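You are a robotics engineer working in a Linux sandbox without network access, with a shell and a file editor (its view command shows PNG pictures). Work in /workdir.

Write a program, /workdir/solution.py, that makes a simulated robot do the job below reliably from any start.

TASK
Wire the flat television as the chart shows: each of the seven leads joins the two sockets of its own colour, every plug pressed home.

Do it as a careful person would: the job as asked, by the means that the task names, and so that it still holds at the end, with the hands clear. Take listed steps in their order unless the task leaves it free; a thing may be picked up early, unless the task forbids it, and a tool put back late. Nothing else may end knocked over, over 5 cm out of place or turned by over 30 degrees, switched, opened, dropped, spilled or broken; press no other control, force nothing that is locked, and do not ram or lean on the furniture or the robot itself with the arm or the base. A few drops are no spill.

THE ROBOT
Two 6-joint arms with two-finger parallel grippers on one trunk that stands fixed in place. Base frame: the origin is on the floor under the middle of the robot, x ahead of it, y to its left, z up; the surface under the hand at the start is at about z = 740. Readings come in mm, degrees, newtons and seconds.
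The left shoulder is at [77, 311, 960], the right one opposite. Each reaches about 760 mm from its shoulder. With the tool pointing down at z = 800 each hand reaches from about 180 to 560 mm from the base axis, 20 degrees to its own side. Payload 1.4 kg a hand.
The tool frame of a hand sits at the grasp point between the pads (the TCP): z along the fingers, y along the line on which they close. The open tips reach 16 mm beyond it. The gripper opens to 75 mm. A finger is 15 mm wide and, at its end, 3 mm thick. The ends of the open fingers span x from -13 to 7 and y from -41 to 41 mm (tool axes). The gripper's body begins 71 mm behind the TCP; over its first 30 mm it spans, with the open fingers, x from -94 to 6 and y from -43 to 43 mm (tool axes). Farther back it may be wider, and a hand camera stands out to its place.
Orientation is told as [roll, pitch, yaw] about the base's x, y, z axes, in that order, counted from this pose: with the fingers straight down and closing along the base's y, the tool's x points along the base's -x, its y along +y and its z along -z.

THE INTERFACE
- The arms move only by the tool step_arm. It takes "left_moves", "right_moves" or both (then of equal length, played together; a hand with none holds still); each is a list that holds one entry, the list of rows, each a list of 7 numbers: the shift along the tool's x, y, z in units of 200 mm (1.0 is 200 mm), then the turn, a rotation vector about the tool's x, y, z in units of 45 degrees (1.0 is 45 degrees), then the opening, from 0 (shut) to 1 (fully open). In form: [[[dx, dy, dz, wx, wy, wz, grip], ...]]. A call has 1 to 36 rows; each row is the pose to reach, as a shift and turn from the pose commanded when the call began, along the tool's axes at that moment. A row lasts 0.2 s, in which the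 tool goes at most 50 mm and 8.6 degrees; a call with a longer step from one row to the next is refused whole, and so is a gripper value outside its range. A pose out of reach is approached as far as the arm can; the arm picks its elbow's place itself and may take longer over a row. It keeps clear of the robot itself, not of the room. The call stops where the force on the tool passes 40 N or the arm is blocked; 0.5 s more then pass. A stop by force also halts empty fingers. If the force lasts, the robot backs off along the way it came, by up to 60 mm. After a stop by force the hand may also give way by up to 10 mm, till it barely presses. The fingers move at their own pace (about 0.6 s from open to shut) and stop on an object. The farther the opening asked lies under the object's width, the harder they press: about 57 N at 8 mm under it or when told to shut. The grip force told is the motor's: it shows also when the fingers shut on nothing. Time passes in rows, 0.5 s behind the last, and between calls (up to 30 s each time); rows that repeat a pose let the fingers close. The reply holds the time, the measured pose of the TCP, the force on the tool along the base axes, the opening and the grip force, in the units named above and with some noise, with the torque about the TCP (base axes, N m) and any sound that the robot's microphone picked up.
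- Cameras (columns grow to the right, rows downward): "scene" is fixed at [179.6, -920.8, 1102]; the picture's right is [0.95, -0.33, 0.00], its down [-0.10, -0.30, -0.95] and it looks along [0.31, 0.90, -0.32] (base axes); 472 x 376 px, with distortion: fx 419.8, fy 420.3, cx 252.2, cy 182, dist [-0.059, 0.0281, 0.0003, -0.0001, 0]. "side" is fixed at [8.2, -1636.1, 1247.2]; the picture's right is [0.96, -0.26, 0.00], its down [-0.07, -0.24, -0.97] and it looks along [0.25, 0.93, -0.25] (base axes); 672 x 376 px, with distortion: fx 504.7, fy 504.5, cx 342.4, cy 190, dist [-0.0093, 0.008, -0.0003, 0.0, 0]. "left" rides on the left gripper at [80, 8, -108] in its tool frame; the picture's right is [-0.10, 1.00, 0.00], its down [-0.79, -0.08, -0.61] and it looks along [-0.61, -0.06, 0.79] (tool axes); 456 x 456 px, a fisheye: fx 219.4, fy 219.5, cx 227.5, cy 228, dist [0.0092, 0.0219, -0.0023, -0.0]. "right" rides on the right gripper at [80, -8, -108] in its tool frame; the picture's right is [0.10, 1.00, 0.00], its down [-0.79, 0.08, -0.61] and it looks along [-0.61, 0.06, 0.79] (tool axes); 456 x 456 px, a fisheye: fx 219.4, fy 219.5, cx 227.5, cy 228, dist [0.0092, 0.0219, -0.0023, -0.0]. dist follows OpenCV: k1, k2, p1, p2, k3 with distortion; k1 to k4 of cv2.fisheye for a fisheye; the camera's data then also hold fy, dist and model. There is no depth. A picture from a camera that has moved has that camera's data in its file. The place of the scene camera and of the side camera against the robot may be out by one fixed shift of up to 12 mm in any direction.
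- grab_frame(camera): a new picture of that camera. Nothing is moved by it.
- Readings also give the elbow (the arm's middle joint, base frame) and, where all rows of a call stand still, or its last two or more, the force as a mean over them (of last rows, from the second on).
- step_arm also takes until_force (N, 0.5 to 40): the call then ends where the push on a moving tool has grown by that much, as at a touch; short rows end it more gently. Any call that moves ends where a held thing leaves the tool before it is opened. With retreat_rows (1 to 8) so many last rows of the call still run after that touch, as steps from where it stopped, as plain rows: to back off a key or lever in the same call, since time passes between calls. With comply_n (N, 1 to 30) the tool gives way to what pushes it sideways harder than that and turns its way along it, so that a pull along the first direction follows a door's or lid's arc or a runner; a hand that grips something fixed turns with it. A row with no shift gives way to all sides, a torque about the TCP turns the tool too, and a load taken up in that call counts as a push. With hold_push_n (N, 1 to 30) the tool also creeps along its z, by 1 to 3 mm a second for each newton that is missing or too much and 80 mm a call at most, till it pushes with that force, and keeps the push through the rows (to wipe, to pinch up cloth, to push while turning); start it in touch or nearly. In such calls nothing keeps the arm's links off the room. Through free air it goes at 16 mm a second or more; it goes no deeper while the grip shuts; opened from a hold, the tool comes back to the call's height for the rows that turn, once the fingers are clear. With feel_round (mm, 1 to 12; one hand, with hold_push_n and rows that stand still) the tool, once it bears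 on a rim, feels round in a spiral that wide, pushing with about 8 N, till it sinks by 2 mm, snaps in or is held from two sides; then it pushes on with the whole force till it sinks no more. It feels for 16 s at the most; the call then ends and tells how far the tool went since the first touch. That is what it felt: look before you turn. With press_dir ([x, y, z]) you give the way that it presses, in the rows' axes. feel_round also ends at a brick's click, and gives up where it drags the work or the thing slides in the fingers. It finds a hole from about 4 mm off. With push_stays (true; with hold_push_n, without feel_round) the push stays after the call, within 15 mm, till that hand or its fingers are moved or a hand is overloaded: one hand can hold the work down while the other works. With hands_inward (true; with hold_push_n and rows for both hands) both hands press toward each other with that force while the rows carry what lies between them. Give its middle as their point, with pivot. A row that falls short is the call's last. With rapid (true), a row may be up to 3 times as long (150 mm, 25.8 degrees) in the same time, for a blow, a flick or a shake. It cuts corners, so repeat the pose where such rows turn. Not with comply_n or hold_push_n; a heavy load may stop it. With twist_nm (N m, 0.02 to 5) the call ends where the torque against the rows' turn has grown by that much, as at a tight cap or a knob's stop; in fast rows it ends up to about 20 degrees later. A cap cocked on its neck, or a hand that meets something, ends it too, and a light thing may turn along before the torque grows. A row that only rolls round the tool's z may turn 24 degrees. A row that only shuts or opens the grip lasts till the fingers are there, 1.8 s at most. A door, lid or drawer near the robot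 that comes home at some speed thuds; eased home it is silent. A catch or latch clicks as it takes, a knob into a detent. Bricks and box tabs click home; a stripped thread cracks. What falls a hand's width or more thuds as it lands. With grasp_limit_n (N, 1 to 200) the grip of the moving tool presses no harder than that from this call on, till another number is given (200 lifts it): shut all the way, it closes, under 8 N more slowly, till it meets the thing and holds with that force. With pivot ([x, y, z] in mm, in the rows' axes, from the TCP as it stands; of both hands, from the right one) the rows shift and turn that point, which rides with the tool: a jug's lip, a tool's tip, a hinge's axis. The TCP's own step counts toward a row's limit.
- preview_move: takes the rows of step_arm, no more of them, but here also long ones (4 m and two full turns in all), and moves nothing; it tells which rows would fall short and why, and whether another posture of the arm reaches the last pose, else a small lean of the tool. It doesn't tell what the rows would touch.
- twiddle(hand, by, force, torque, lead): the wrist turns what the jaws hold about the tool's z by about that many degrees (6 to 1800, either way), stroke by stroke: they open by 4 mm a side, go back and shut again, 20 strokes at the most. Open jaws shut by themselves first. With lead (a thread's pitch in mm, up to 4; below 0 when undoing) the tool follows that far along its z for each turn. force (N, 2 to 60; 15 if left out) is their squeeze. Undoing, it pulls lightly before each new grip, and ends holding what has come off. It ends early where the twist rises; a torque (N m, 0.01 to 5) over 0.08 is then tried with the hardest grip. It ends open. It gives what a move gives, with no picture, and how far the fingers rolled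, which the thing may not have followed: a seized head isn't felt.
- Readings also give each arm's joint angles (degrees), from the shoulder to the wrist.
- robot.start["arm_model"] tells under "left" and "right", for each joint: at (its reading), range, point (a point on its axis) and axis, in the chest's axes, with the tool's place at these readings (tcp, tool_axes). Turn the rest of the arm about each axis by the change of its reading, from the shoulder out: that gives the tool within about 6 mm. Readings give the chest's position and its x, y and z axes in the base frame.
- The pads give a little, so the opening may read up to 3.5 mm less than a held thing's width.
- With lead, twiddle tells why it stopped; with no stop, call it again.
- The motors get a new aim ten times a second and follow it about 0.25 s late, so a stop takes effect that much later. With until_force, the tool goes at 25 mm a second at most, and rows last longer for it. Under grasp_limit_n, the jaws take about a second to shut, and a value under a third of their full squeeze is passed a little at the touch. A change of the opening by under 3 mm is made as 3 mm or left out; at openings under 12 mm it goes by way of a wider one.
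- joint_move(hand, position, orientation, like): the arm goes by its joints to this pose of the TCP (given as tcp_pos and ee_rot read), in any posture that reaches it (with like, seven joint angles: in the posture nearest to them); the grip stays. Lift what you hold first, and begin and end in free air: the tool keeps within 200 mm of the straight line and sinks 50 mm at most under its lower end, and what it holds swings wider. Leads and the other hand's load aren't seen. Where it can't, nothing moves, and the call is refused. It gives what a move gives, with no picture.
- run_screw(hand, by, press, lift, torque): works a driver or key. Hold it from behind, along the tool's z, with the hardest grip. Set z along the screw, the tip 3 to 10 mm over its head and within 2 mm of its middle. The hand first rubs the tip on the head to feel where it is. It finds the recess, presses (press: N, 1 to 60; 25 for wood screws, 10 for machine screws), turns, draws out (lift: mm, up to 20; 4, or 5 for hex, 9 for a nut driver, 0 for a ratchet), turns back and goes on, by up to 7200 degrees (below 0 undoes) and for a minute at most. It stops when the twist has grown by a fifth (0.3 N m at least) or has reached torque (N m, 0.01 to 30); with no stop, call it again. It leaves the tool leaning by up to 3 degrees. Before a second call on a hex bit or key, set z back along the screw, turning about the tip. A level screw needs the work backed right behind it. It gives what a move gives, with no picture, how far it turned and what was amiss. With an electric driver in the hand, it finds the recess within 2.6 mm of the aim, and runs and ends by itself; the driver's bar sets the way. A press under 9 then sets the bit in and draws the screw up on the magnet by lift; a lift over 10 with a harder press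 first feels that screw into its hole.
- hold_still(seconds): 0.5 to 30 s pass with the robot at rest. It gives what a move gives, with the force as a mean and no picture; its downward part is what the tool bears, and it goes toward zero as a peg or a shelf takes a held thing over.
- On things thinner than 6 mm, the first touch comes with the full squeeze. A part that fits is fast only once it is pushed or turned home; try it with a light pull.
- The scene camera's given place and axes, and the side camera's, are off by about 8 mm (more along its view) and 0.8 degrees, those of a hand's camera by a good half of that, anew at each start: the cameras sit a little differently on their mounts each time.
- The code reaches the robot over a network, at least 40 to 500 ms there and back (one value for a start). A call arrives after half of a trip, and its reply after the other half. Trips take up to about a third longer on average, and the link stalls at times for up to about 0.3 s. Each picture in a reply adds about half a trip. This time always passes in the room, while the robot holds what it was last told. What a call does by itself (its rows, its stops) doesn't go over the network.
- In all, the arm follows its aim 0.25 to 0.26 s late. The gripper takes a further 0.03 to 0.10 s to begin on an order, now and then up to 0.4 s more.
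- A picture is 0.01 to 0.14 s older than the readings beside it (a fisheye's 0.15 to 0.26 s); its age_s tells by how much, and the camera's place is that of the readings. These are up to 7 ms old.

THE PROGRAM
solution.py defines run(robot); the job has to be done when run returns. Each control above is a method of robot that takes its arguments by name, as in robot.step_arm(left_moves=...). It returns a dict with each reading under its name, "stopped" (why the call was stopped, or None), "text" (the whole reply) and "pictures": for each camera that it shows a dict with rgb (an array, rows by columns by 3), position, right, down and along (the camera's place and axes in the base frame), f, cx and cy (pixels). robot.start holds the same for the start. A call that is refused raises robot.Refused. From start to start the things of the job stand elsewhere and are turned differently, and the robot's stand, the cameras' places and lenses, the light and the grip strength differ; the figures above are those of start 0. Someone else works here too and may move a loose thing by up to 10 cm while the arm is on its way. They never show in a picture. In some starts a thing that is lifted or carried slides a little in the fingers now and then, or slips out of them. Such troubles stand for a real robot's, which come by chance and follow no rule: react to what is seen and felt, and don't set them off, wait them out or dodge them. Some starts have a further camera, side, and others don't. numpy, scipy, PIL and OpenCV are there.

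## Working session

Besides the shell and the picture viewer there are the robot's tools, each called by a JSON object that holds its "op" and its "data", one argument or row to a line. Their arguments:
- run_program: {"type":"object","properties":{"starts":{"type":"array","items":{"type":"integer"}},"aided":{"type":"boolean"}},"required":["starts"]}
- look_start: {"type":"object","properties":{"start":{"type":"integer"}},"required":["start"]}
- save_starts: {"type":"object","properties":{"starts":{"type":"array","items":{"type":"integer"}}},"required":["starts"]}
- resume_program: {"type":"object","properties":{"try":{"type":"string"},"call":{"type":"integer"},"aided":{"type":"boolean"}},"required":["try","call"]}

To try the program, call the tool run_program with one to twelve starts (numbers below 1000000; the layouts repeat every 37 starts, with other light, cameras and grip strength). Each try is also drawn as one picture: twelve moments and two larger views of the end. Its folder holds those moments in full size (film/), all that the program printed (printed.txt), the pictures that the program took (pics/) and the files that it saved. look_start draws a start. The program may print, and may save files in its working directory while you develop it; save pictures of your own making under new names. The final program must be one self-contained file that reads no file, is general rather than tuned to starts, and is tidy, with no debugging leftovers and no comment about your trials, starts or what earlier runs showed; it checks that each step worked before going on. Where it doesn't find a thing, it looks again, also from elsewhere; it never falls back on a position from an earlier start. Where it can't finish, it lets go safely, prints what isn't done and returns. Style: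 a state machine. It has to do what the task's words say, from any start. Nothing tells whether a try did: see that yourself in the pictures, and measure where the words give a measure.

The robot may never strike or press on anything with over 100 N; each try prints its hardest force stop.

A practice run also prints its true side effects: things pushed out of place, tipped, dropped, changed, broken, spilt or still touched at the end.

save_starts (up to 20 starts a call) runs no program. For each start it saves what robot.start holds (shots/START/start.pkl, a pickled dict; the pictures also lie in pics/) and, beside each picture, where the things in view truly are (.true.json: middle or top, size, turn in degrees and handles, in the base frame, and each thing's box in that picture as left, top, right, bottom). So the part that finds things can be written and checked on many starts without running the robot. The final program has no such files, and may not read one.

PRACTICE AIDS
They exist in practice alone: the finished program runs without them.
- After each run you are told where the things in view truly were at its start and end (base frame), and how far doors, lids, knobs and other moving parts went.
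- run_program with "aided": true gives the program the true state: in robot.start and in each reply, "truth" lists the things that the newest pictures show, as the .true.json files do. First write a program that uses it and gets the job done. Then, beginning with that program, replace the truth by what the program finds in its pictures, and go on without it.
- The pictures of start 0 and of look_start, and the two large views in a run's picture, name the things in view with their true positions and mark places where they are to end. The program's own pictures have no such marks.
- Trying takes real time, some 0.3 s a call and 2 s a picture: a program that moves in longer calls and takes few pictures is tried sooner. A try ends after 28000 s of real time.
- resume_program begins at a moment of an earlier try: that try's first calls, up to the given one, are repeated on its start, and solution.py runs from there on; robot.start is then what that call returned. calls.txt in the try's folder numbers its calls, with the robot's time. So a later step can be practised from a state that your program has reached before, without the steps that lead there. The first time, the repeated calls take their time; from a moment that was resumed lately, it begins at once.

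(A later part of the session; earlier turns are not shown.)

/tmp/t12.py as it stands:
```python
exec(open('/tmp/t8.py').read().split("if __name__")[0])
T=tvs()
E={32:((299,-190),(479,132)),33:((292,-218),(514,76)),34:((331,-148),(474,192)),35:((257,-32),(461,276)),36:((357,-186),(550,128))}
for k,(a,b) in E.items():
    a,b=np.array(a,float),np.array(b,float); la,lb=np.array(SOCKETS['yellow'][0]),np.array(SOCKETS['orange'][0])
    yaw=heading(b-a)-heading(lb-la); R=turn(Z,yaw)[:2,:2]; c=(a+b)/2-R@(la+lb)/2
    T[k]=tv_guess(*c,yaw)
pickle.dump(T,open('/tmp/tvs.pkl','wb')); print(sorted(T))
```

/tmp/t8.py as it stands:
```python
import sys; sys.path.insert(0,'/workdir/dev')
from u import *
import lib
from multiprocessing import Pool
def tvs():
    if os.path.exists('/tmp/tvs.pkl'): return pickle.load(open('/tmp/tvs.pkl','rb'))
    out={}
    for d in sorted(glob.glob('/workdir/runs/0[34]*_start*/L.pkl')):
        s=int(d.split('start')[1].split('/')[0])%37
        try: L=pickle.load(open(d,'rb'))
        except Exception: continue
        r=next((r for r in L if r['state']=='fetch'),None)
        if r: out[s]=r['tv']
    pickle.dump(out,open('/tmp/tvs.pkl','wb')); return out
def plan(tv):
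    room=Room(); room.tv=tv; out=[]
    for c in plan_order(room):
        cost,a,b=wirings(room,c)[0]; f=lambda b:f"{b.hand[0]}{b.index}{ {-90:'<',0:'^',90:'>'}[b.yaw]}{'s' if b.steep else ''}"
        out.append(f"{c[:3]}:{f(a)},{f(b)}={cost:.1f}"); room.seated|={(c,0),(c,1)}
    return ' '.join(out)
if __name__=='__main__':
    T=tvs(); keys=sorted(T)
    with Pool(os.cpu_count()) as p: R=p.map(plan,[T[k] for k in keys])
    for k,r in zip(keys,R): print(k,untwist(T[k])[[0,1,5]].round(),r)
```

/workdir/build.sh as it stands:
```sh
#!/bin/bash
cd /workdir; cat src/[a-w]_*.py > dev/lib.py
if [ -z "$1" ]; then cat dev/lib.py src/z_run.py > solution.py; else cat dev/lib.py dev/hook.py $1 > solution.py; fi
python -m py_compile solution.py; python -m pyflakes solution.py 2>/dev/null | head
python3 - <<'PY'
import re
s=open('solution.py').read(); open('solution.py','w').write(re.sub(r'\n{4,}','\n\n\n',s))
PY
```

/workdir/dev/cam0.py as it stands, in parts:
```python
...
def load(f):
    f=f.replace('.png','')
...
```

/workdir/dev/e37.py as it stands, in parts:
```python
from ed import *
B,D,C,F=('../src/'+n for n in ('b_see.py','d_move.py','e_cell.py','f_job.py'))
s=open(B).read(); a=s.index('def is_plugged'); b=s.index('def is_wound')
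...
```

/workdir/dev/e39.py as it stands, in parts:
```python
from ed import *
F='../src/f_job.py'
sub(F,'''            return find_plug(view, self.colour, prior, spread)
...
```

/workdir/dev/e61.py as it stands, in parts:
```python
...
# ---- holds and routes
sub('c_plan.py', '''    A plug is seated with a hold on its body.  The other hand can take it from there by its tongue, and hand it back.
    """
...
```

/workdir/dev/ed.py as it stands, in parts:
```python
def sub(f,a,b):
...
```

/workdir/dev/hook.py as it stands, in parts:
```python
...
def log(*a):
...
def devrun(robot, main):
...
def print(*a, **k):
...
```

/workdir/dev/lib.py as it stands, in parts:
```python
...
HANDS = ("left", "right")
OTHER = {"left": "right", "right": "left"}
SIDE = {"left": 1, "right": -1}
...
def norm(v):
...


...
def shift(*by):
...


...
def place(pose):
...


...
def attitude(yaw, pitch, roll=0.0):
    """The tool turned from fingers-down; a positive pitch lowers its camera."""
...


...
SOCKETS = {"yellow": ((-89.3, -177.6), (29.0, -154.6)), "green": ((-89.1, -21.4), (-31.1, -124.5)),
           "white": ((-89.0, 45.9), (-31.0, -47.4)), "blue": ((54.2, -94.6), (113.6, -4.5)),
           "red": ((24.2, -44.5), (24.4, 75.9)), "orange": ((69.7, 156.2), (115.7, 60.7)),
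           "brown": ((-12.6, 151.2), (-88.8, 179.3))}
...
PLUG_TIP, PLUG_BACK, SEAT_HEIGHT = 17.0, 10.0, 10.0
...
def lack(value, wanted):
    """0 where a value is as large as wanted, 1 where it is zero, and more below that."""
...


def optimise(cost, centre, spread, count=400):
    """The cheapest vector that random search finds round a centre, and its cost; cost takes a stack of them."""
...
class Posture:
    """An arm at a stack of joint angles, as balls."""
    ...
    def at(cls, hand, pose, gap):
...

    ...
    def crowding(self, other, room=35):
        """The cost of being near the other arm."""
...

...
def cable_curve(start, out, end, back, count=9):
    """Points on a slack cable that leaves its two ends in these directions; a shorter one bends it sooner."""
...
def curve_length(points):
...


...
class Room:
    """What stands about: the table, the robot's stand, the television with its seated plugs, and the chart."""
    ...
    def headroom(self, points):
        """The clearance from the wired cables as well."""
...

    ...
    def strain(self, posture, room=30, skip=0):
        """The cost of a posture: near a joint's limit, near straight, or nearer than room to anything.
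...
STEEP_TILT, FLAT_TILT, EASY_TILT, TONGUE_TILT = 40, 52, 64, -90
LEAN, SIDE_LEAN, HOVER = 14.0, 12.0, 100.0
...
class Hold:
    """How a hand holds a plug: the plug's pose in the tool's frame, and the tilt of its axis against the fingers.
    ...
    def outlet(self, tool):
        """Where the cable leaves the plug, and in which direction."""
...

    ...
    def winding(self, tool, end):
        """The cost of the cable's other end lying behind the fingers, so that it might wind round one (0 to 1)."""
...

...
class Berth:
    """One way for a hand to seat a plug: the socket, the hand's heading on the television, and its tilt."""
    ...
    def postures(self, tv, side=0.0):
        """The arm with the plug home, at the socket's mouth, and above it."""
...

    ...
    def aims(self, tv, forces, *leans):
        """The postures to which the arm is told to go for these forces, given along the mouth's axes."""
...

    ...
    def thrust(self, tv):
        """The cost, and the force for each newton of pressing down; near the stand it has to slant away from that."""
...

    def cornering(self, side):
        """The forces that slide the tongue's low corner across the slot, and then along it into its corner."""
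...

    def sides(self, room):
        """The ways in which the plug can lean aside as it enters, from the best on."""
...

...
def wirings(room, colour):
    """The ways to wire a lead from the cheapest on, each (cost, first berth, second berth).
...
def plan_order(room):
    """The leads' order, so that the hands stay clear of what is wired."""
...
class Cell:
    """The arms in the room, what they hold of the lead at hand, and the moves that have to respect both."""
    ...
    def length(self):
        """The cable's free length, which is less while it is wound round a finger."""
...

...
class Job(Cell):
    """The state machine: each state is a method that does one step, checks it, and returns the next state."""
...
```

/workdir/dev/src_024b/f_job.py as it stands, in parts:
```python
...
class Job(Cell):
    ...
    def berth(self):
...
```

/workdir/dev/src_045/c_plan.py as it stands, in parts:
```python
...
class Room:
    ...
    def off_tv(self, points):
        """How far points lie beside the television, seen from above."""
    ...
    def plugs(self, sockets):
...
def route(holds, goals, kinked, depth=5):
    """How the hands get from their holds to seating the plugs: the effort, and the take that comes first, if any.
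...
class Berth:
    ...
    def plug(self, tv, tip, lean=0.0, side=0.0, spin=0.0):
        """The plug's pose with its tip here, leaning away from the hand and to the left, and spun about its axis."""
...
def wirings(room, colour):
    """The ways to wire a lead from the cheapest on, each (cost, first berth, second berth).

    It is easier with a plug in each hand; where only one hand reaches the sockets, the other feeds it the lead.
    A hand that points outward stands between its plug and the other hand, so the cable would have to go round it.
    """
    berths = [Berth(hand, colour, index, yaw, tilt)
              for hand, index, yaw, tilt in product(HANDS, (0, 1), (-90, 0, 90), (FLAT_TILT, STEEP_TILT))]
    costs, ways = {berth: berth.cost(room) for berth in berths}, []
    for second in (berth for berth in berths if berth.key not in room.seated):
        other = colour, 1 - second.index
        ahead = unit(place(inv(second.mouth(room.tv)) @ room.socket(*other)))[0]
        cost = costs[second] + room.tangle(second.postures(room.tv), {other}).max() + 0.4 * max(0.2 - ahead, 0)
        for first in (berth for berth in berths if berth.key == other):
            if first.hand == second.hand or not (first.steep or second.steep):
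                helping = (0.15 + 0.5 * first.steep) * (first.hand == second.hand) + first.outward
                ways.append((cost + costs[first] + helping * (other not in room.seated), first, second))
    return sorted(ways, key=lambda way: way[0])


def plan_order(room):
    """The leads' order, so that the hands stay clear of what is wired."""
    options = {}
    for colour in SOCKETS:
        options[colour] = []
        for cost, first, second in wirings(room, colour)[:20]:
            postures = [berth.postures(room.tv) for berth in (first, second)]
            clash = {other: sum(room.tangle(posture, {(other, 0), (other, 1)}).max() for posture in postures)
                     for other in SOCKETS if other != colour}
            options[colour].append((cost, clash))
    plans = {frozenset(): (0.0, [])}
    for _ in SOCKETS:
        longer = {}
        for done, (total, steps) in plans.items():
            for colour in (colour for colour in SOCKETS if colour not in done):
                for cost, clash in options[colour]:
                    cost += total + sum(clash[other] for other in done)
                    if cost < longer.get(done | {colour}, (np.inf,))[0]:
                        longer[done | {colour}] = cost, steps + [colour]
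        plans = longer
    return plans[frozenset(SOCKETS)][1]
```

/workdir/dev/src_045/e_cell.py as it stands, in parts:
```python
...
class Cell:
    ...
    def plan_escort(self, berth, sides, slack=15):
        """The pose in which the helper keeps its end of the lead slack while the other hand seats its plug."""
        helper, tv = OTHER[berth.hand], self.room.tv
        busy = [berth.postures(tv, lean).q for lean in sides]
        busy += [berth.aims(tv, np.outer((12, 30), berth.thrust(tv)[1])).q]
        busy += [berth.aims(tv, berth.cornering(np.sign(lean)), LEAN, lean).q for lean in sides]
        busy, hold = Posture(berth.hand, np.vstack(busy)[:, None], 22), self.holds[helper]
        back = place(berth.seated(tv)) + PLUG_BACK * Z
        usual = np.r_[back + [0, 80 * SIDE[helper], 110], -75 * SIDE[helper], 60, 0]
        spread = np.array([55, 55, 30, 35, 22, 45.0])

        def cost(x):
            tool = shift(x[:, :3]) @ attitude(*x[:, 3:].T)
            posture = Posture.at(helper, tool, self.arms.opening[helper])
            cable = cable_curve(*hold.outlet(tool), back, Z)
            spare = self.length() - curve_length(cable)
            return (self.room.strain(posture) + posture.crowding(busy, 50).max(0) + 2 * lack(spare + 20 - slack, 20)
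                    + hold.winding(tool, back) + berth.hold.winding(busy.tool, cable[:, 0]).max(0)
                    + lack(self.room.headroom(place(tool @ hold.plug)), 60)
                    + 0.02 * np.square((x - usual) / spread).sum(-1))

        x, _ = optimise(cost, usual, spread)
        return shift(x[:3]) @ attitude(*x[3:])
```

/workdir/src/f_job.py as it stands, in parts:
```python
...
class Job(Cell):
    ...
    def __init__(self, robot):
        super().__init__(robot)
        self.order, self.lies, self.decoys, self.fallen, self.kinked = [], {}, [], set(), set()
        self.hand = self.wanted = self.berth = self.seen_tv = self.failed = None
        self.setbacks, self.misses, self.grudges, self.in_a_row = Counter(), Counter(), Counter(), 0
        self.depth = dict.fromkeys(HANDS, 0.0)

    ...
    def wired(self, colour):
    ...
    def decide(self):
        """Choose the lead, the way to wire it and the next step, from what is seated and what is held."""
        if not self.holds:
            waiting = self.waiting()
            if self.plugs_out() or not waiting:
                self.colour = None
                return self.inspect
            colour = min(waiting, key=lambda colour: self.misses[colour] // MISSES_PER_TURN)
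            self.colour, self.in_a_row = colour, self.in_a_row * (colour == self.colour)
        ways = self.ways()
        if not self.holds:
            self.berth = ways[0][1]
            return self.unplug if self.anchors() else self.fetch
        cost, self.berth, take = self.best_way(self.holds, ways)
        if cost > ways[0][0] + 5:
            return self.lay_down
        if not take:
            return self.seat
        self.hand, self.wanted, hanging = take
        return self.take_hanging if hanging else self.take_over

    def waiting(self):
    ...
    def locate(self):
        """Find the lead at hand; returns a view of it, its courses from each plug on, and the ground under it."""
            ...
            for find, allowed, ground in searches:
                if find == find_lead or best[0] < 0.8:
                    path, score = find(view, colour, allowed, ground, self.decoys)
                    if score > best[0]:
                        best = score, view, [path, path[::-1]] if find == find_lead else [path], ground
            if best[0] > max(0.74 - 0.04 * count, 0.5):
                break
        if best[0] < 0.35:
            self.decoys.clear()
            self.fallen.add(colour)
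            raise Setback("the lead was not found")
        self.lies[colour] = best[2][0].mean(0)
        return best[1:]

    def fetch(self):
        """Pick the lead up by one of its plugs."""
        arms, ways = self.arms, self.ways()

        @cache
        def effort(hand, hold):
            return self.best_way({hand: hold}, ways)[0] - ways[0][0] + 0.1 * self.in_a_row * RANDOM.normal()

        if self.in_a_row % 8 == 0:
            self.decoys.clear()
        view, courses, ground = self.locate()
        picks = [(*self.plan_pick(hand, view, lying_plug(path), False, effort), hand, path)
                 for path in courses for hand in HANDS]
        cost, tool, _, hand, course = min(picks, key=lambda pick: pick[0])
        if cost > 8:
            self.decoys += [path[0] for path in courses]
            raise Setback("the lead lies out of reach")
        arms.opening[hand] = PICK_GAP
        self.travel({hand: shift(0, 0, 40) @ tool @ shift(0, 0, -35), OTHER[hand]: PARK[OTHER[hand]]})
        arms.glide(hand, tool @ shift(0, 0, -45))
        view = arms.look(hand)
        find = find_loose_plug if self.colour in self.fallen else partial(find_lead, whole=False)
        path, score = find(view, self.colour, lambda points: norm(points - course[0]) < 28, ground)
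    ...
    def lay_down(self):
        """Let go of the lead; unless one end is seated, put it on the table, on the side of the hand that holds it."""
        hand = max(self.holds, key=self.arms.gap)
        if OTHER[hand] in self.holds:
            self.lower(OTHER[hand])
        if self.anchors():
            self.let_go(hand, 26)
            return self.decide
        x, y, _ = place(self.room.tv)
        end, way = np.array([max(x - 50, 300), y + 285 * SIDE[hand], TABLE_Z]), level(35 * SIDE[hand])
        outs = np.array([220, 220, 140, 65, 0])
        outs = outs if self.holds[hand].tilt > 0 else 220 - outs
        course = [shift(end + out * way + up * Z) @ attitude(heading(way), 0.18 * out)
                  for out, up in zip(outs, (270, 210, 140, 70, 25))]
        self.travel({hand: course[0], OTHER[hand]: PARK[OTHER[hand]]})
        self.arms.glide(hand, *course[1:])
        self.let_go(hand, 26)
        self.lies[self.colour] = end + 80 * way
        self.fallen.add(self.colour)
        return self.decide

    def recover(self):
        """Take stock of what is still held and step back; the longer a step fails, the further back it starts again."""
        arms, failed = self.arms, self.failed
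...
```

```bash
cd /workdir && cat > /tmp/t16.py <<'EOF'
exec(open('/tmp/t8.py').read().split("if __name__")[0])
T=tvs()
L=('blue','yellow','green','orange'); Rr=('white','brown','red')
def costs(tv,order):
    room=Room(); room.tv=tv; out=[]
    for c in order:
        out.append(wirings(room,c)[0][0]); room.seated|={(c,0),(c,1)}
    return np.array(out)
def one(k):
    room=Room(); room.tv=T[k]; order=plan_order(room); base=costs(T[k],order); out=[]
    for i,x in enumerate(order):
        for y in order[i+2:]:
            if (x in L)==(y in L):
                o=order[:i+1]+[y]+[c for c in order[i+1:] if c!=y]; c=costs(T[k],o)
                d=c-np.array([base[order.index(n)] for n in o])
                out.append(f"{x[:2]}>{y[:2]}:{d.sum():.1f}"+(f"({o[d.argmax()][:2]} {c[d.argmax()]:.1f})" if d.max()>.6 else ''))
    return f"{k} "+' '.join(out)
if __name__=='__main__':
    with Pool(2) as p: print('\n'.join(p.map(one,[0,1,3,6,8,9,13,16,17,23,25,32,35,36])))
EOF
time python /tmp/t16.py
cat > /tmp/t17.py <<'EOF'
import sys; sys.path.insert(0,'/workdir/dev')
from u import *
S={}
for d in sorted(glob.glob('/workdir/runs/03[5-9]_start*')+glob.glob('/workdir/runs/04[0-4]_start*')):
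    try: L=pickle.load(open(d+'/L.pkl','rb'))
    except Exception: continue
    s={}
    for r in L:
        for f in r['fits']:
            if f[0]=='lead' and r['state']=='survey': s[f[1]]=max(s.get(f[1],0),f[3])
    for c,v in s.items(): S.setdefault(c,[]).append(v)
for c,v in S.items(): print(c,len(v),np.sort(v)[:8].round(2),np.median(v).round(2))
EOF
python /tmp/t17.py
```

```text
0 gr>bl:0.3 gr>ye:1.2(bl 1.2) or>bl:0.3 or>ye:1.2(bl 1.2) wh>br:0.0 re>br:0.0
1 re>wh:0.1 gr>ye:1.2(bl 1.2) gr>or:0.1 bl>or:0.0
3 gr>bl:0.1 gr>ye:1.4(bl 1.5) gr>or:1.3(bl 1.1) wh>br:0.3 re>br:0.0 bl>ye:0.0 bl>or:0.0
6 wh>br:0.1 re>br:0.0 gr>ye:1.3(bl 1.3) gr>or:0.2 bl>or:0.0
8 bl>or:0.0 bl>ye:0.4 gr>ye:0.0 wh>br:0.1
9 bl>ye:0.4 bl>or:0.0 gr>or:0.0 wh>br:0.1
13 gr>ye:0.0 gr>bl:0.1 gr>or:1.6(bl 1.3) wh>re:1.3(bl 1.5) wh>br:0.5 ye>or:1.6(bl 1.3) bl>or:0.6 re>br:0.0
16 gr>bl:0.1 gr>ye:1.3(bl 1.5) gr>or:1.7(bl 1.1) wh>br:0.5 re>br:0.0 bl>or:0.0
17 bl>ye:0.4 bl>or:0.0 gr>or:0.0 wh>br:0.1
23 bl>gr:2.8(wh 3.7) bl>ye:1.8(wh 1.2) or>gr:2.8(wh 3.7) or>ye:1.8(wh 1.2) re>wh:0.1
25 bl>ye:0.4 bl>or:0.4 gr>or:0.4 ye>or:0.4 wh>br:0.4 re>br:0.0
32 gr>or:0.1 gr>bl:0.2 gr>ye:1.0(bl 1.2) wh>br:0.1 re>br:0.0 or>ye:1.0(bl 1.2)
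35 re>br:0.2 re>wh:3.2(br 5.3) bl>gr:3.6(wh 4.2) bl>ye:4.9(gr 4.2) or>gr:3.6(wh 4.2) or>ye:4.9(gr 4.2)
36 bl>ye:0.4 bl>or:0.0 gr>or:0.0 wh>br:0.1
yellow 57 [0.08 0.6  0.64 0.68 0.68 0.76 0.77 0.77] 0.92
green 57 [0.   0.67 0.69 0.77 0.81 0.81 0.83 0.83] 0.89
white 57 [0.53 0.67 0.71 0.71 0.75 0.77 0.8  0.8 ] 0.88
blue 57 [0.31 0.54 0.75 0.83 0.83 0.83 0.84 0.84] 0.92
red 57 [0.   0.6  0.63 0.64 0.66 0.66 0.68 0.77] 0.91
orange 57 [0.25 0.64 0.9  0.9  0.91 0.91 0.92 0.92] 0.96
brown 57 [0.3  0.51 0.52 0.55 0.68 0.68 0.69 0.69] 0.88
real	0m25.706s
user	0m48.876s
sys	0m0.059s
```

```bash
cd /workdir && cat > /tmp/t18.py <<'EOF'
exec(open('/tmp/t8.py').read().split("if __name__")[0])
T=tvs()
f=lambda b:f"{b.hand[0]}{b.index}{ {-90:'<',0:'^',90:'>'}[b.yaw]}{'s' if b.steep else ''}"
class A:
    opening={h:10 for h in HANDS}
def esc(k,colour,berth,seated=()):
    self=Cell.__new__(Cell); self.room=Room(); self.room.tv=T[k]; self.colour=colour; self.arms=A; self.room.seated={(x,i) for x in seated for i in (0,1)}
    self.holds={berth.hand:berth.hold,OTHER[berth.hand]:Hold.usual(True,TONGUE_TILT)}; sides=berth.sides(self.room); slack=15
    helper, tv = OTHER[berth.hand], self.room.tv
    busy = [berth.postures(tv, lean).q for lean in sides]
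    busy += [berth.aims(tv, np.outer((12, 30), berth.thrust(tv)[1])).q]
    busy += [berth.aims(tv, berth.cornering(np.sign(lean)), LEAN, lean).q for lean in sides]
    busy, hold = Posture(berth.hand, np.vstack(busy)[:, None], 22), self.holds[helper]
    back = place(berth.seated(tv)) + PLUG_BACK * Z
    usual = np.r_[back + [0, 80 * SIDE[helper], 110], -75 * SIDE[helper], 60, 0]
    spread = np.array([55, 55, 30, 35, 22, 45.0])
    def parts(x):
        tool = shift(x[:, :3]) @ attitude(*x[:, 3:].T)
        posture = Posture.at(helper, tool, self.arms.opening[helper])
        cable = cable_curve(*hold.outlet(tool), back, Z)
        spare = self.length() - curve_length(cable)
        return np.array([self.room.strain(posture) , posture.crowding(busy, 50).max(0) , 2 * lack(spare + 20 - slack, 20)
                , hold.winding(tool, back) , berth.hold.winding(busy.tool, cable[:, 0]).max(0)
                , lack(self.room.headroom(place(tool @ hold.plug)), 60)
                , 0.02 * np.square((x - usual) / spread).sum(-1)]),spare
    print(k,f(berth),seated,'back',back.round(),sides)
    for dx in (-130,0,130):
      for roll in (-70,70):
        x,c=optimise(lambda x:parts(x)[0].sum(0),usual+[dx,0,0,0,0,roll],spread,300)
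        print('  ',dx,roll,'%.2f'%c,x.round(),parts(x[None])[0][:,0].round(2),'spare %.0f'%parts(x[None])[1][0])
for i in (1,0):
  for seated in ((),('red','blue','orange')): esc(35,'brown',Berth('left','brown',i,90,52),seated)
EOF
time python /tmp/t18.py
python - <<'EOF'
import json,glob,os,numpy as np
for f in sorted(glob.glob('/workdir/runs/045_start35/pics/*.json'),key=lambda f:int(os.path.basename(f).split('_')[0])):
    n=int(os.path.basename(f).split('_')[0])
    if 476<=n<=512 or 580<=n<=600 or 688<=n<=704 or 745<=n<=765 or 905<=n<=925:
        d=json.load(open(f)); print(n,os.path.basename(f).split('_')[1][0],np.round(d['position']),np.round(d['along'],2),end=' | ' )
EOF
```

```text
35 l1> () back [307. 321. 800.] [-12.0, 12.0]
   -130 -70 1.51 [171. 232. 892.  96.  73. -64.] [0.   0.29 0.02 0.   0.93 0.1  0.18] spare 13
   -130 70 1.88 [174. 232. 889.  93.  59. -54.] [0.04 0.48 0.09 0.   0.94 0.16 0.16] spare 11
   0 -70 2.24 [235. 166. 879. 127.  75. -48.] [0.   0.9  0.18 0.   0.99 0.   0.17] spare 9
   0 70 0.91 [450. 226. 848.  91.  66.  58.] [0.01 0.33 0.11 0.   0.21 0.   0.26] spare 10
   130 -70 0.98 [457. 227. 864.  89.  79.  50.] [0.   0.27 0.34 0.   0.13 0.   0.24] spare 7
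   130 70 0.70 [450. 227. 850.  97.  74.  72.] [0.03 0.09 0.03 0.   0.26 0.   0.28] spare 12
35 l1> ('red', 'blue', 'orange') back [307. 321. 800.] [-12.0, 12.0]
   -130 -70 1.51 [159. 253. 897.  92.  78. -45.] [0.   0.39 0.04 0.   0.75 0.13 0.19] spare 12
   -130 70 1.93 [164. 252. 911.  90.  80. -40.] [0.   0.78 0.16 0.   0.8  0.02 0.17] spare 9
   0 -70 1.63 [177. 222. 896. 104.  69. -53.] [0.   0.35 0.08 0.   0.95 0.08 0.16] spare 11
   0 70 3.02 [223. 215. 892.  35.  58.  36.] [0.01 1.86 0.06 0.   0.99 0.   0.1 ] spare 11
   130 -70 2.75 [242. 184. 872.  81.  81. -44.] [0.04 1.6  0.01 0.   0.98 0.   0.12] spare 13
   130 70 1.76 [442. 216. 870.  85.  78.  65.] [0.51 0.55 0.02 0.   0.42 0.04 0.21] spare 13
35 l0> () back [379. 283. 800.] [12.0, -12.0]
   -130 -70 1.05 [218. 245. 898.  87.  71. -52.] [0.   0.22 0.08 0.   0.53 0.   0.22] spare 11
   -130 70 1.07 [215. 262. 888.  71.  78. -41.] [0.01 0.43 0.05 0.   0.34 0.   0.24] spare 12
   0 -70 1.50 [243. 199. 888.  82.  84. -64.] [0.   0.37 0.   0.   0.93 0.   0.2 ] spare 16
   0 70 2.82 [497. 155. 867.  67.  67.  90.] [0.25 1.49 0.22 0.   0.64 0.   0.23] spare 8
   130 -70 2.53 [298. 144. 875.  96.  83. -62.] [0.   1.35 0.03 0.   0.99 0.   0.16] spare 13
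   130 70 2.61 [512. 174. 880.  73.  87.  42.] [0.22 1.79 0.07 0.   0.34 0.   0.19] spare 11
35 l0> ('red', 'blue', 'orange') back [379. 283. 800.] [12.0]
   -130 -70 1.11 [221. 249. 902.  76.  78. -43.] [0.   0.29 0.08 0.   0.53 0.   0.21] spare 11
   -130 70 1.28 [233. 200. 879.  84.  83. -45.] [0.05 0.17 0.03 0.   0.82 0.   0.2 ] spare 12
   0 -70 1.37 [237. 199. 878.  86.  65. -60.] [0.   0.22 0.07 0.   0.89 0.   0.19] spare 11
   0 70 1.41 [244. 192. 891.  95.  75. -69.] [0.   0.27 0.01 0.   0.94 0.   0.19] spare 14
   130 -70 2.07 [508. 270. 930.  90.  83.  -3.] [0.45 1.32 0.12 0.   0.   0.   0.17] spare 10
   130 70 1.34 [490. 195. 925.  81.  62.  54.] [0.03 0.93 0.05 0.   0.21 0.   0.12] spare 12
478 l [258. 200. 875.] [ 0.22  0.96 -0.17] | 480 l [253. 193. 847.] [ 0.19  0.96 -0.19] | 482 l [259. 190. 843.] [ 0.18  0.97 -0.18] | 484 l [252. 198. 857.] [ 0.17  0.98 -0.13] | 488 l [271. 202. 840.] [ 0.17  0.98 -0.12] | 490 l [276. 195. 838.] [ 0.17  0.98 -0.13] | 492 l [277. 201. 851.] [ 0.17  0.98 -0.09] | 495 l [262. 203. 874.] [ 0.17  0.98 -0.13] | 497 l [257. 193. 844.] [ 0.18  0.97 -0.15] | 499 l [263. 191. 843.] [ 0.18  0.97 -0.17] | 501 l [258. 197. 856.] [ 0.18  0.98 -0.13] | 504 l [276. 214. 838.] [ 0.19  0.98 -0.06] | 506 l [281. 206. 832.] [ 0.17  0.98 -0.07] | 508 l [279. 219. 845.] [ 0.18  0.98 -0.01] | 581 l [252. 192. 846.] [ 0.19  0.96 -0.2 ] | 583 l [248. 200. 862.] [ 0.19  0.97 -0.16] | 586 l [265. 201. 842.] [ 0.18  0.97 -0.15] | 588 l [273. 194. 840.] [ 0.18  0.97 -0.16] | 590 l [273. 200. 851.] [ 0.18  0.98 -0.13] | 688 l [322. 177. 872.] [ 0.15  0.98 -0.13] | 690 l [315. 169. 841.] [ 0.18  0.98 -0.13] | 692 l [321. 163. 840.] [ 0.17  0.98 -0.13] | 694 l [317. 173. 851.] [ 0.13  0.99 -0.1 ] | 745 l [354. 140. 917.] [-0.2  -0.9   0.38] | 749 l [324.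 180. 868.] [ 0.14  0.98 -0.11] | 751 l [318. 168. 840.] [ 0.17  0.97 -0.15] | 753 l [322. 164. 838.] [ 0.16  0.98 -0.14] | 755 l [316. 174. 846.] [ 0.14  0.98 -0.1 ] | 758 l [331. 159. 847.] [ 0.17  0.97 -0.16] | 761 l [339. 154. 848.] [ 0.17  0.97 -0.18] | 763 l [336. 158. 861.] [ 0.17  0.97 -0.16] | 905 l [485. -68. 886.] [-0.52 -0.84  0.14] | 909 l [355. 141. 876.] [ 0.17  0.97 -0.16] | 911 l [350. 138. 839.] [ 0.17  0.98 -0.12] | 913 l [352. 139. 839.] [ 0.16  0.98 -0.13] | 915 l [354. 139. 840.] [ 0.16  0.98 -0.13] | 
real	0m5.140s
user	0m4.170s
sys	0m1.124s
```

```bash
cd /workdir && cat > /tmp/e5.py <<'EOF'
import sys; sys.path.insert(0,'/workdir/dev')
from ed import sub
# helper of an outward hand
sub('e_cell.py','''        """The pose in which the helper keeps its end of the lead slack while the other hand seats its plug."""
''','''        """The pose in which the helper keeps its end of the lead slack while the other hand seats its plug.

        A hand turns outward by way of pointing ahead, so the cable stays unwound if the helper keeps to its far side.
        """
''')
sub('e_cell.py','''back + [0, 80 * SIDE[helper], 110]''','''back + [150 * berth.outward, 80 * SIDE[helper], 110]''')
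sub('c_plan.py','''    """The leads' order, so that the hands stay clear of what is wired."""
''','''    """The leads' order, so that the hands stay clear of what is wired; an outward hand's helper needs most room."""
''')
sub('c_plan.py','''                     for other in SOCKETS if other != colour}
''','''                     + 0.5 * first.outward for other in SOCKETS if other != colour}
''')
# leads carried along
sub('f_job.py','''        self.order, self.lies, self.decoys, self.fallen, self.kinked = [], {}, [], set(), set()
''','''        self.order, self.lies, self.decoys = [], {}, []
        self.fallen, self.kinked, self.disturbed = set(), set(), set()
''')
sub('f_job.py','''        """Choose the lead, the way to wire it and the next step, from what is seated and what is held."""
''','''        """Choose the lead, the way to wire it and the next step, from what is seated and what is held.

        A lead that is lifted may carry another one along and drop it on the television.  Such disturbed leads are
        looked for out of turn, and put back on the table before more cables are wired over them.
        """
''')
sub('f_job.py','''            self.colour, self.in_a_row = colour, self.in_a_row * (colour == self.colour)
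        ways = self.ways()
''','''            self.disturbed = {other for other in self.disturbed if other != colour and self.setbacks[other] < 8}
            colour = min(self.disturbed, default=colour)
            self.colour, self.in_a_row = colour, self.in_a_row * (colour == self.colour)
        ways = self.ways()
''')
sub('f_job.py','''        if cost > ways[0][0] + 5:
''','''        if cost > ways[0][0] + 5 or self.colour in self.disturbed:
''')
sub('f_job.py','''        """Pick the lead up by one of its plugs."""
''','''        """Pick the lead up by one of its plugs; one that was only disturbed is left alone if it lies on the table."""
''')
sub('f_job.py','''        view, courses, ground = self.locate()
        picks =''','''        view, courses, ground = self.locate()
        if self.colour in self.disturbed and self.room.off_tv(courses[0]).min() > -15:
            self.disturbed.remove(self.colour)
            return self.decide
        picks =''')
sub('f_job.py','''        self.decoys.clear()
        over =''','''        self.decoys.clear()
        self.disturbed |= {other for other in self.waiting()
                           if other != self.colour and norm(course - self.lies.get(other, 0)).min() < 100}
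        over =''')
sub('f_job.py','''        self.fallen.add(self.colour)
        return self.decide

    def recover''','''        self.fallen.add(self.colour)
        self.disturbed.discard(self.colour)
        return self.decide

    def recover''')
EOF
python /tmp/e5.py; ./build.sh dev/x5.py; awk 'length>120' src/*.py; python /tmp/t8.py | grep -E "^(3|15|23|35|18) "; sed -n '/def decide/,/def waiting/p' src/f_job.py
```

```text
3 [382. 104.  -3.] gre:r1>,l0<=0.0 whi:l1<,l0<=0.9 red:r0>,l1<=0.1 blu:r0>,l1<=0.0 bro:l0<,l1<s=2.1 yel:r1>,r0>=0.2 ora:l1<,l0<=0.2
15 [483.  30.  -2.] blu:l1^,r0>=0.4 gre:r1>,l0<=0.0 ora:l1^,l0^=0.7 whi:l1<,l0<=0.9 red:l0<,l1^=0.7 yel:r1>,r0>=0.2 bro:l0<,l1<=0.1
18 [359. 126.   2.] gre:r1>,l0<=0.0 whi:l1<,l0<=0.9 red:r0>,l1<=0.1 blu:r0>,l1<=0.0 yel:r1>,r0>=0.2 ora:l1<,l0<=0.2 bro:l0<,l1<s=2.8
23 [493.  79. -10.] blu:l1^,r0>=0.3 ora:l1^,l0^=0.7 red:l0<,l1^=0.6 bro:l0^,l1>=0.6 whi:r0>,r1>=0.1 gre:r0>,r1>=1.0 yel:r1>,r0>=0.2
35 [370. 131.  -8.] red:r0>,l1<=0.0 blu:r0>,l1<=0.0 ora:l1<,l0^=0.5 bro:l1>,l0>s=1.9 whi:r0>,r1>=0.2 gre:r0>,r1>=1.1 yel:r1>,r0>=0.4
    def decide(self):
        """Choose the lead, the way to wire it and the next step, from what is seated and what is held.

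        A lead that is lifted may carry another one along and drop it on the television.  Such disturbed leads are
        looked for out of turn, and put back on the table before more cables are wired over them.
        """
        if not self.holds:
            waiting = self.waiting()
            if self.plugs_out() or not waiting:
                self.colour = None
                return self.inspect
            colour = min(waiting, key=lambda colour: self.misses[colour] // MISSES_PER_TURN)
            self.disturbed = {other for other in self.disturbed if other != colour and self.setbacks[other] < 8}
            colour = min(self.disturbed, default=colour)
            self.colour, self.in_a_row = colour, self.in_a_row * (colour == self.colour)
        ways = self.ways()
        if not self.holds:
            self.berth = ways[0][1]
            return self.unplug if self.anchors() else self.fetch
        cost, self.berth, take = self.best_way(self.holds, ways)
        if cost > ways[0][0] + 5 or self.colour in self.disturbed:
            return self.lay_down
        if not take:
            return self.seat
        self.hand, self.wanted, hanging = take
        return self.take_hanging if hanging else self.take_over

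    def waiting(self):
```

```bash
cd /workdir && sed -i 's/self.setbacks\[other\] < 8}/self.setbacks[other] < 5}/' src/f_job.py && ./build.sh dev/x5.py && cat > /tmp/t19.py <<'EOF'
exec(open('/tmp/t8.py').read().split("if __name__")[0])
T=tvs()
f=lambda b:f"{b.hand[0]}{b.index}{ {-90:'<',0:'^',90:'>'}[b.yaw]}{'s' if b.steep else ''}"
for order in (['brown','red','blue','orange','white','green','yellow'],['red','blue','brown','orange','white','green','yellow'],['orange','brown','red','blue','white','green','yellow'],['blue','orange','brown','red','white','green','yellow'],['blue','orange','red','brown','white','green','yellow']):
    room=Room(); room.tv=T[35]; out=[]
    for c in order:
        w=[x for x in wirings(room,c) if not x[1].steep]; cost,a,b=w[0]; out.append(f"{c[:3]}:{f(a)},{f(b)}={cost:.1f}"); room.seated|={(c,0),(c,1)}
    print(' '.join(out))
exec(open('/tmp/t18.py').read().split("for i in (1,0)")[0].replace('for dx in (-130,0,130)','for dx in (150,)').replace('for roll in (-70,70)','for roll in (0,0,70)').replace('back + [0, 80','back + [150, 80').replace('usual+[dx,','usual+[0,'))
for i in (1,0):
  for seated in (('orange',),('red',),('red','orange')): esc(35,'brown',Berth('left','brown',i,90,52),seated)
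EOF
python /tmp/t19.py
```

```text
bro:l1>,l0>s=1.7 red:r0>,l1<=0.5 blu:r0>,l1<=0.0 ora:l1<,l0<s=0.7 whi:r0>,r1>=0.2 gre:r0>,r1>=1.1 yel:r1>,r0>=0.4
red:r0>,l1<=0.0 blu:r0>,l1<=0.0 bro:l1>,l0>s=1.9 ora:l1<,l0<s=0.7 whi:r0>,r1>=0.2 gre:r0>,r1>=1.1 yel:r1>,r0>=0.4
ora:l1<,l0^=0.5 bro:l1>,l0>s=1.7 red:r0>,l1<=0.6 blu:r1>,r0>=0.3 whi:r0>,r1>=0.2 gre:r0>,r1>=1.1 yel:r1>,r0>=0.4
blu:r0>,l1<=0.0 ora:l1<,l0^=0.5 bro:l1>,l0>s=1.7 red:l0<,l1<=0.9 whi:r0>,r1>=0.2 gre:r0>,r1>=1.1 yel:r1>,r0>=0.4
blu:r0>,l1<=0.0 ora:l1<,l0^=0.5 red:l0<,l1<=0.8 bro:l1>,l0>s=1.9 whi:r0>,r1>=0.2 gre:r0>,r1>=1.1 yel:r1>,r0>=0.4
35 l1> ('orange',) back [307. 321. 800.] [-12.0, 12.0]
   150 0 1.72 [431. 211. 870.  83.  81.  89.] [0.32 0.58 0.06 0.   0.62 0.   0.14] spare 12
   150 0 1.60 [439. 210. 850.  89.  81.  59.] [0.74 0.26 0.03 0.   0.42 0.   0.14] spare 12
   150 70 1.54 [435. 205. 860.  79.  83.  82.] [0.38 0.44 0.04 0.   0.54 0.   0.16] spare 12
35 l1> ('red',) back [307. 321. 800.] [-12.0, 12.0]
   150 0 1.52 [444. 217. 861.  89.  60.  76.] [0.06 0.61 0.22 0.   0.42 0.09 0.12] spare 8
   150 0 1.22 [443. 215. 860.  87.  67.  73.] [0.15 0.32 0.12 0.   0.41 0.1  0.12] spare 10
   150 70 1.29 [443. 221. 867.  90.  76.  82.] [0.19 0.45 0.06 0.   0.45 0.02 0.12] spare 12
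35 l1> ('red', 'orange') back [307. 321. 800.] [-12.0, 12.0]
   150 0 1.73 [437. 204. 853.  80.  77.  83.] [0.46 0.33 0.05 0.   0.51 0.22 0.16] spare 12
   150 0 1.79 [440. 218. 869.  86.  72.  66.] [0.53 0.66 0.01 0.   0.45 0.05 0.09] spare 14
   150 70 1.67 [440. 208. 866.  80.  80.  77.] [0.43 0.43 0.11 0.   0.48 0.09 0.13] spare 10
35 l0> ('orange',) back [379. 283. 800.] [12.0, -12.0]
   150 0 2.92 [512. 168. 880.  61.  64.  65.] [0.14 1.81 0.24 0.   0.43 0.23 0.07] spare 8
   150 0 2.91 [521. 185. 883.  73.  86.  38.] [0.34 1.93 0.22 0.   0.2  0.17 0.06] spare 8
   150 70 2.89 [513. 175. 889.  69.  83.  49.] [0.07 2.08 0.16 0.   0.38 0.15 0.06] spare 9
35 l0> ('red',) back [379. 283. 800.] [12.0]
   150 0 1.12 [506. 205. 923.  89.  74.  36.] [0.08 0.77 0.15 0.   0.08 0.   0.03] spare 9
   150 0 1.16 [518. 209. 910.  89.  81.  30.] [0.05 0.94 0.11 0.   0.02 0.   0.03] spare 10
   150 70 1.04 [513. 206. 911.  88.  73.  38.] [0.15 0.75 0.07 0.   0.05 0.   0.03] spare 11
35 l0> ('red', 'orange') back [379. 283. 800.] [12.0]
   150 0 0.91 [510. 212. 923.  93.  81.  32.] [0.16 0.59 0.07 0.   0.04 0.01 0.04] spare 11
   150 0 1.13 [509. 203. 921.  90.  75.  39.] [0.13 0.58 0.29 0.   0.08 0.01 0.03] spare 7
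   150 70 1.19 [514. 204. 912.  90.  83.  33.] [0.12 0.85 0.1  0.   0.04 0.04 0.04] spare 11
```

```bash
cd /workdir && python /tmp/t8.py > /tmp/p0.txt; cat > /tmp/e6.py <<'EOF'
import sys; sys.path.insert(0,'/workdir/dev')
from ed import sub
sub('c_plan.py','''            if first.hand == second.hand or not (first.steep or second.steep):
                helping = (0.15 + 0.5 * first.steep) * (first.hand == second.hand) + first.outward
''','''            if (first.hand == second.hand or not second.steep) and (other in room.seated or not first.steep):
                helping = 0.15 * (first.hand == second.hand) + first.outward
''')
EOF
python /tmp/e6.py; ./build.sh dev/x5.py;  python /tmp/t8.py > /tmp/p1.txt; diff /tmp/p0.txt /tmp/p1.txt; cat > /tmp/t20.py <<'EOF'
import sys; sys.path.insert(0,'/workdir/dev')
from u import *
# is a steep first plug ever reachable by the takes?
for h in HANDS:
  for w1,w2,t2 in product((0,1),(0,1),(52,40)):
    goals=((h,Hold.usual(bool(w1),40)),(h,Hold.usual(bool(w2),t2)))
    best=min(route(hs,goals,False)[0] for wide in (False,True) for t in (54,65,87,120,-90,-70) for hs in ((Hold.usual(wide,t),None),(None,Hold.usual(wide,t))))
    print(best,end=' ')
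EOF
python /tmp/t20.py
```

```text
26c26
< 35 [370. 131.  -8.] red:r0>,l1<=0.0 blu:r0>,l1<=0.0 ora:l1<,l0^=0.5 bro:l1>,l0>s=1.9 whi:r0>,r1>=0.2 gre:r0>,r1>=1.1 yel:r1>,r0>=0.4
---
> 35 [370. 131.  -8.] bro:l1>,l0>s=1.7 whi:r0>,r1>=0.2 red:r0>,l1<=0.5 gre:r0>,r1>=1.1 blu:r0>,l1<=0.0 yel:r1>,r0>=0.4 ora:l1<,l0<s=0.7
inf inf inf inf inf inf inf inf inf inf inf inf inf inf inf inf 
```

```bash
cd /workdir && sed -i 's/^E={.*/E={20:((314,-148),(462,190)),21:((318,-129),(498,192)),22:((312,-100),(448,242)),24:((357,-155),(530,171)),26:((261,-88),(378,262))}/' /tmp/t12.py && python /tmp/t12.py >/dev/null && python /tmp/t8.py | grep -E "^(20|21|22|24|26) "; ls shots | tr '\n' ' '; ls runs | grep 041 | tr '\n' ' '; cat > dev/x6.py <<'EOF'
_po = plan_order
def plan_order(room):
    p = _po(room); log(p, J[0].arms.offset); return p
_fe = Job.fetch
def fetch(s):
    log('  disturbed', s.disturbed, s.colour)
    if place(s.room.tv)[0] > 450 and len(s.room.seated) >= 2 and not s.disturbed: raise RuntimeError('enough')
    return _fe(s)
Job.fetch = fetch
def run(robot):
    CAP[0] = 1200
    devrun(robot, lambda j: j.run())
EOF
./build.sh dev/x6.py
```

```text
20 [397.  32.   2.] gre:r1>,l0<=0.0 whi:l1<,l0<=0.9 red:r0>,l1<=0.1 blu:r0>,l1<=0.0 yel:r1>,r0>=0.2 ora:l1<,l0<=0.1 bro:l0<,l1<=0.1
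21 [418.  42.  -4.] gre:r1>,l0<=0.0 whi:l1<,l0<=0.9 red:r0>,l1<=0.1 blu:r0>,l1<=0.2 yel:r1>,r0>=0.2 ora:l1<,l0<=0.2 bro:l0<,l1<=0.1
22 [389.  82.   4.] gre:r1>,l0<=0.0 whi:l1<,l0<=0.9 red:r0>,l1<=0.1 blu:r0>,l1<=0.0 yel:r1>,r0>=0.2 ora:l1<,l0<=0.1 bro:l0<,l1<=0.2
24 [454.  18.  -2.] blu:l1^,r0>=0.3 gre:r1>,l0<=0.0 ora:l1^,l0<=0.4 whi:l1<,l0<=0.9 red:l0<,r1^=0.6 yel:r1>,r0>=0.2 bro:l0<,l1<=0.1
26 [328.  99.   7.] red:r0>,l1<=0.0 bro:l0<,r1>=0.4 whi:r0>,r1>=0.3 gre:r0>,r1>=1.2 blu:r0>,l1<=0.0 yel:r1>,r0>=0.2 ora:l1<,l0<=0.1
0 1 10 11 12 13 14 15 16 17 18 19 2 3 4 5 6 7 8 9 041_start20 041_start21 041_start22 041_start23 041_start24 041_start25 041_start26 041_start27 041_start28 041_start29 041_start30 041_start31 
```

{"op": "run_program", "data": {
  "starts": [60,97,35,72],
  "aided": true
}}

```text
start 60: the program ran to its end; ended at 261 s after 131 calls; force stops 1, the hardest at 40 N; side effects: none; picture: runs/046_start60/film.png
truly, at the start (base frame, mm): brown lead middle [487.0, -211.0, 745.0]; brown plug middle [379.0, -234.0, 748.0], turned -81.0 degrees; brown plug middle [593.0, -180.0, 748.0], turned -71.0 degrees; orange lead middle [616.0, 503.0, 744.0]; orange plug middle [500.0, 468.0, 748.0], turned -73.0 degrees; orange plug middle [731.0, 537.0, 748.0], turned -73.0 degrees; red lead middle [577.0, -318.0, 744.0]; red plug middle [451.0, -302.0, 748.0], turned -97.0 degrees; red plug middle [704.0, -335.0, 748.0], turned -97.0 degrees; blue lead middle [491.0, 370.0, 744.0]; blue plug middle [369.0, 361.0, 748.0], turned -86.0 degrees; blue plug middle [612.0, 378.0, 748.0], turned -86.0 degrees; yellow lead middle [605.0, 411.0, 744.0]; yellow plug middle [490.0, 355.0, 748.0], turned -63.0 degrees; yellow plug middle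 [724.0, 461.0, 748.0], turned -70.0 degrees; white lead middle [609.0, -208.0, 744.0]
truly, at the end (base frame, mm): brown lead middle [487.0, -211.0, 745.0]; brown plug middle [379.0, -234.0, 748.0], turned -81.0 degrees; brown plug middle [593.0, -180.0, 748.0], turned -71.0 degrees; orange lead middle [616.0, 503.0, 744.0]; orange plug middle [500.0, 468.0, 748.0], turned -73.0 degrees; orange plug middle [731.0, 537.0, 748.0], turned -73.0 degrees; red lead middle [577.0, -318.0, 744.0]; red plug middle [451.0, -302.0, 748.0], turned -97.0 degrees; red plug middle [704.0, -335.0, 748.0], turned -97.0 degrees; blue lead middle [557.0, 36.0, 841.0]; blue plug middle [604.0, 60.0, 786.0], turned -9.0 degrees; blue plug middle [532.0, -19.0, 786.0], turned -9.0 degrees; yellow lead middle [621.0, 340.0, 746.0]; yellow plug middle [506.0, 302.0, 746.0], turned 159.0 degrees; yellow plug middle [704.0, 431.0, 746.0], turned 69.0 degrees; white lead middle [609.0, -208.0, 744.0]
RuntimeError('enough')
seated 2 cpu 44

start 97: the program ran to its end; ended at 285 s after 134 calls; force stops 0; side effects: none; picture: runs/046_start97/film.png
truly, at the start (base frame, mm): brown lead middle [487.0, -211.0, 745.0]; brown plug middle [379.0, -234.0, 748.0], turned -81.0 degrees; brown plug middle [593.0, -180.0, 748.0], turned -71.0 degrees; orange lead middle [616.0, 503.0, 744.0]; orange plug middle [500.0, 468.0, 748.0], turned -73.0 degrees; orange plug middle [731.0, 537.0, 748.0], turned -73.0 degrees; red lead middle [577.0, -318.0, 744.0]; red plug middle [451.0, -302.0, 748.0], turned -97.0 degrees; red plug middle [704.0, -335.0, 748.0], turned -97.0 degrees; blue lead middle [491.0, 370.0, 744.0]; blue plug middle [369.0, 361.0, 748.0], turned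 -86.0 degrees; blue plug middle [612.0, 378.0, 748.0], turned -86.0 degrees; yellow lead middle [605.0, 411.0, 744.0]; yellow plug middle [490.0, 355.0, 748.0], turned -63.0 degrees; yellow plug middle [724.0, 461.0, 748.0], turned -70.0 degrees; white lead middle [609.0, -208.0, 744.0]
truly, at the end (base frame, mm): brown lead middle [487.0, -211.0, 745.0]; brown plug middle [379.0, -234.0, 748.0], turned -81.0 degrees; brown plug middle [593.0, -180.0, 748.0], turned -71.0 degrees; orange lead middle [616.0, 503.0, 744.0]; orange plug middle [500.0, 469.0, 748.0], turned -75.0 degrees; orange plug middle [731.0, 537.0, 748.0], turned -73.0 degrees; red lead middle [577.0, -318.0, 744.0]; red plug middle [451.0, -302.0, 748.0], turned -97.0 degrees; red plug middle [704.0, -335.0, 748.0], turned -97.0 degrees; blue lead middle [545.0, 35.0, 827.0]; blue plug middle [604.0, 60.0, 786.0], turned -9.0 degrees; blue plug middle [531.0, -20.0, 786.0], turned -9.0 degrees; yellow lead middle [587.0, 436.0, 746.0]; yellow plug middle [460.0, 454.0, 746.0], turned 172.0 degrees; yellow plug middle [714.0, 428.0, 746.0], turned -11.0 degrees; white lead middle [609.0, -208.0, 744.0]
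RuntimeError('enough')
seated 2 cpu 43

start 35: the program ran to its end; ended at 2598 s after 1200 calls; force stops 2, the hardest at 40 N; side effects: flat orange a is still touched; flat orange b is still touched; flat orange lead is still touched; picture: runs/046_start35/film.png
truly, at the start (base frame, mm): brown lead middle [328.0, -215.0, 744.0]; brown plug middle [221.0, -186.0, 748.0], turned -105.0 degrees; brown plug middle [434.0, -244.0, 748.0], turned -105.0 degrees; orange lead middle [335.0, 581.0, 744.0]; orange plug middle [215.0, 587.0, 748.0], turned -90.0 degrees; orange plug middle [455.0, 569.0, 750.0], turned -98.0 degrees; red lead middle [481.0, -303.0, 744.0]; red plug middle [354.0, -312.0, 748.0], turned -86.0 degrees; red plug middle [609.0, -293.0, 748.0], turned -86.0 degrees; blue lead middle [349.0, 417.0, 744.0]; blue plug middle [230.0, 439.0, 748.0], turned -106.0 degrees; blue plug middle [469.0, 418.0, 748.0], turned -82.0 degrees; yellow lead middle [297.0, 422.0, 745.0]; yellow plug middle [177.0, 377.0, 748.0], turned -71.0 degrees; yellow plug middle [417.0, 467.0, 748.0], turned -72.0 degrees; white lead middle [385.0, -160.0, 744.0]
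truly, at the end (base frame, mm): brown lead middle [350.0, 316.0, 804.0]; brown plug middle [308.0, 321.0, 786.0], turned -10.0 degrees; brown plug middle [379.0, 282.0, 786.0], turned 173.0 degrees; orange lead middle [482.0, 118.0, 857.0]; orange plug middle [505.0, 71.0, 902.0], turned -109.0 degrees; orange plug middle [493.0, 174.0, 786.0], turned 170.0 degrees; red lead middle [378.0, 146.0, 841.0]; red plug middle [387.0, 83.0, 786.0], turned 170.0 degrees; red plug middle [405.0, 203.0, 786.0], turned 172.0 degrees; blue lead middle [449.0, 65.0, 799.0]; blue plug middle [481.0, 109.0, 787.0], turned 172.0 degrees; blue plug middle [410.0, 29.0, 786.0], turned -10.0 degrees; yellow lead middle [310.0, 0.0, 812.0]; yellow plug middle [256.0, -32.0, 786.0], turned -8.0 degrees; yellow plug middle [376.0, -26.0, 786.0], turned 172.0 degrees; white lead middle [320.0, 141.0, 812.0]
RuntimeError('cap')
seated 13 cpu 268

start 72: the program ran to its end; ended at 1654 s after 876 calls; force stops 0; side effects: none; picture: runs/046_start72/film.png
truly, at the start (base frame, mm): brown lead middle [328.0, -215.0, 744.0]; brown plug middle [221.0, -186.0, 748.0], turned -105.0 degrees; brown plug middle [434.0, -244.0, 748.0], turned -105.0 degrees; orange lead middle [335.0, 581.0, 744.0]; orange plug middle [215.0, 587.0, 748.0], turned -90.0 degrees; orange plug middle [455.0, 569.0, 750.0], turned -98.0 degrees; red lead middle [481.0, -303.0, 744.0]; red plug middle [354.0, -312.0, 748.0], turned -86.0 degrees; red plug middle [609.0, -293.0, 748.0], turned -86.0 degrees; blue lead middle [349.0, 417.0, 744.0]; blue plug middle [230.0, 439.0, 748.0], turned -106.0 degrees; blue plug middle [469.0, 418.0, 748.0], turned -82.0 degrees; yellow lead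 middle [297.0, 422.0, 745.0]; yellow plug middle [177.0, 377.0, 748.0], turned -71.0 degrees; yellow plug middle [417.0, 467.0, 748.0], turned -72.0 degrees; white lead middle [385.0, -160.0, 744.0]
truly, at the end (base frame, mm): brown lead middle [356.0, 321.0, 806.0]; brown plug middle [308.0, 320.0, 786.0], turned -9.0 degrees; brown plug middle [379.0, 282.0, 786.0], turned -7.0 degrees; orange lead middle [456.0, 215.0, 829.0]; orange plug middle [461.0, 275.0, 786.0], turned -7.0 degrees; orange plug middle [492.0, 174.0, 786.0], turned -8.0 degrees; red lead middle [376.0, 149.0, 840.0]; red plug middle [387.0, 83.0, 786.0], turned 170.0 degrees; red plug middle [405.0, 203.0, 786.0], turned 172.0 degrees; blue lead middle [423.0, 75.0, 821.0]; blue plug middle [481.0, 110.0, 786.0], turned 172.0 degrees; blue plug middle [410.0, 29.0, 786.0], turned -10.0 degrees; yellow lead middle [301.0, -17.0, 811.0]; yellow plug middle [376.0, -26.0, 787.0], turned -9.0 degrees; yellow plug middle [256.0, -31.0, 786.0], turned -8.0 degrees; white lead middle [288.0, 118.0, 816.0]
All seven leads are wired.
seated 14 cpu 195
```

{"op": "save_starts", "data": {
  "starts": [27,28,29,30,31]
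}}

```text
shots/27: start.pkl, pics/000_scene.true.json, pics/000_right.true.json, pics/000_left.true.json, pics/000_side.true.json
shots/28: start.pkl, pics/000_scene.true.json, pics/000_right.true.json, pics/000_left.true.json, pics/000_side.true.json
shots/29: start.pkl, pics/000_scene.true.json, pics/000_right.true.json, pics/000_left.true.json, pics/000_side.true.json
shots/30: start.pkl, pics/000_scene.true.json, pics/000_right.true.json, pics/000_left.true.json, pics/000_side.true.json
shots/31: start.pkl, pics/000_scene.true.json, pics/000_right.true.json, pics/000_left.true.json, pics/000_side.true.json
```

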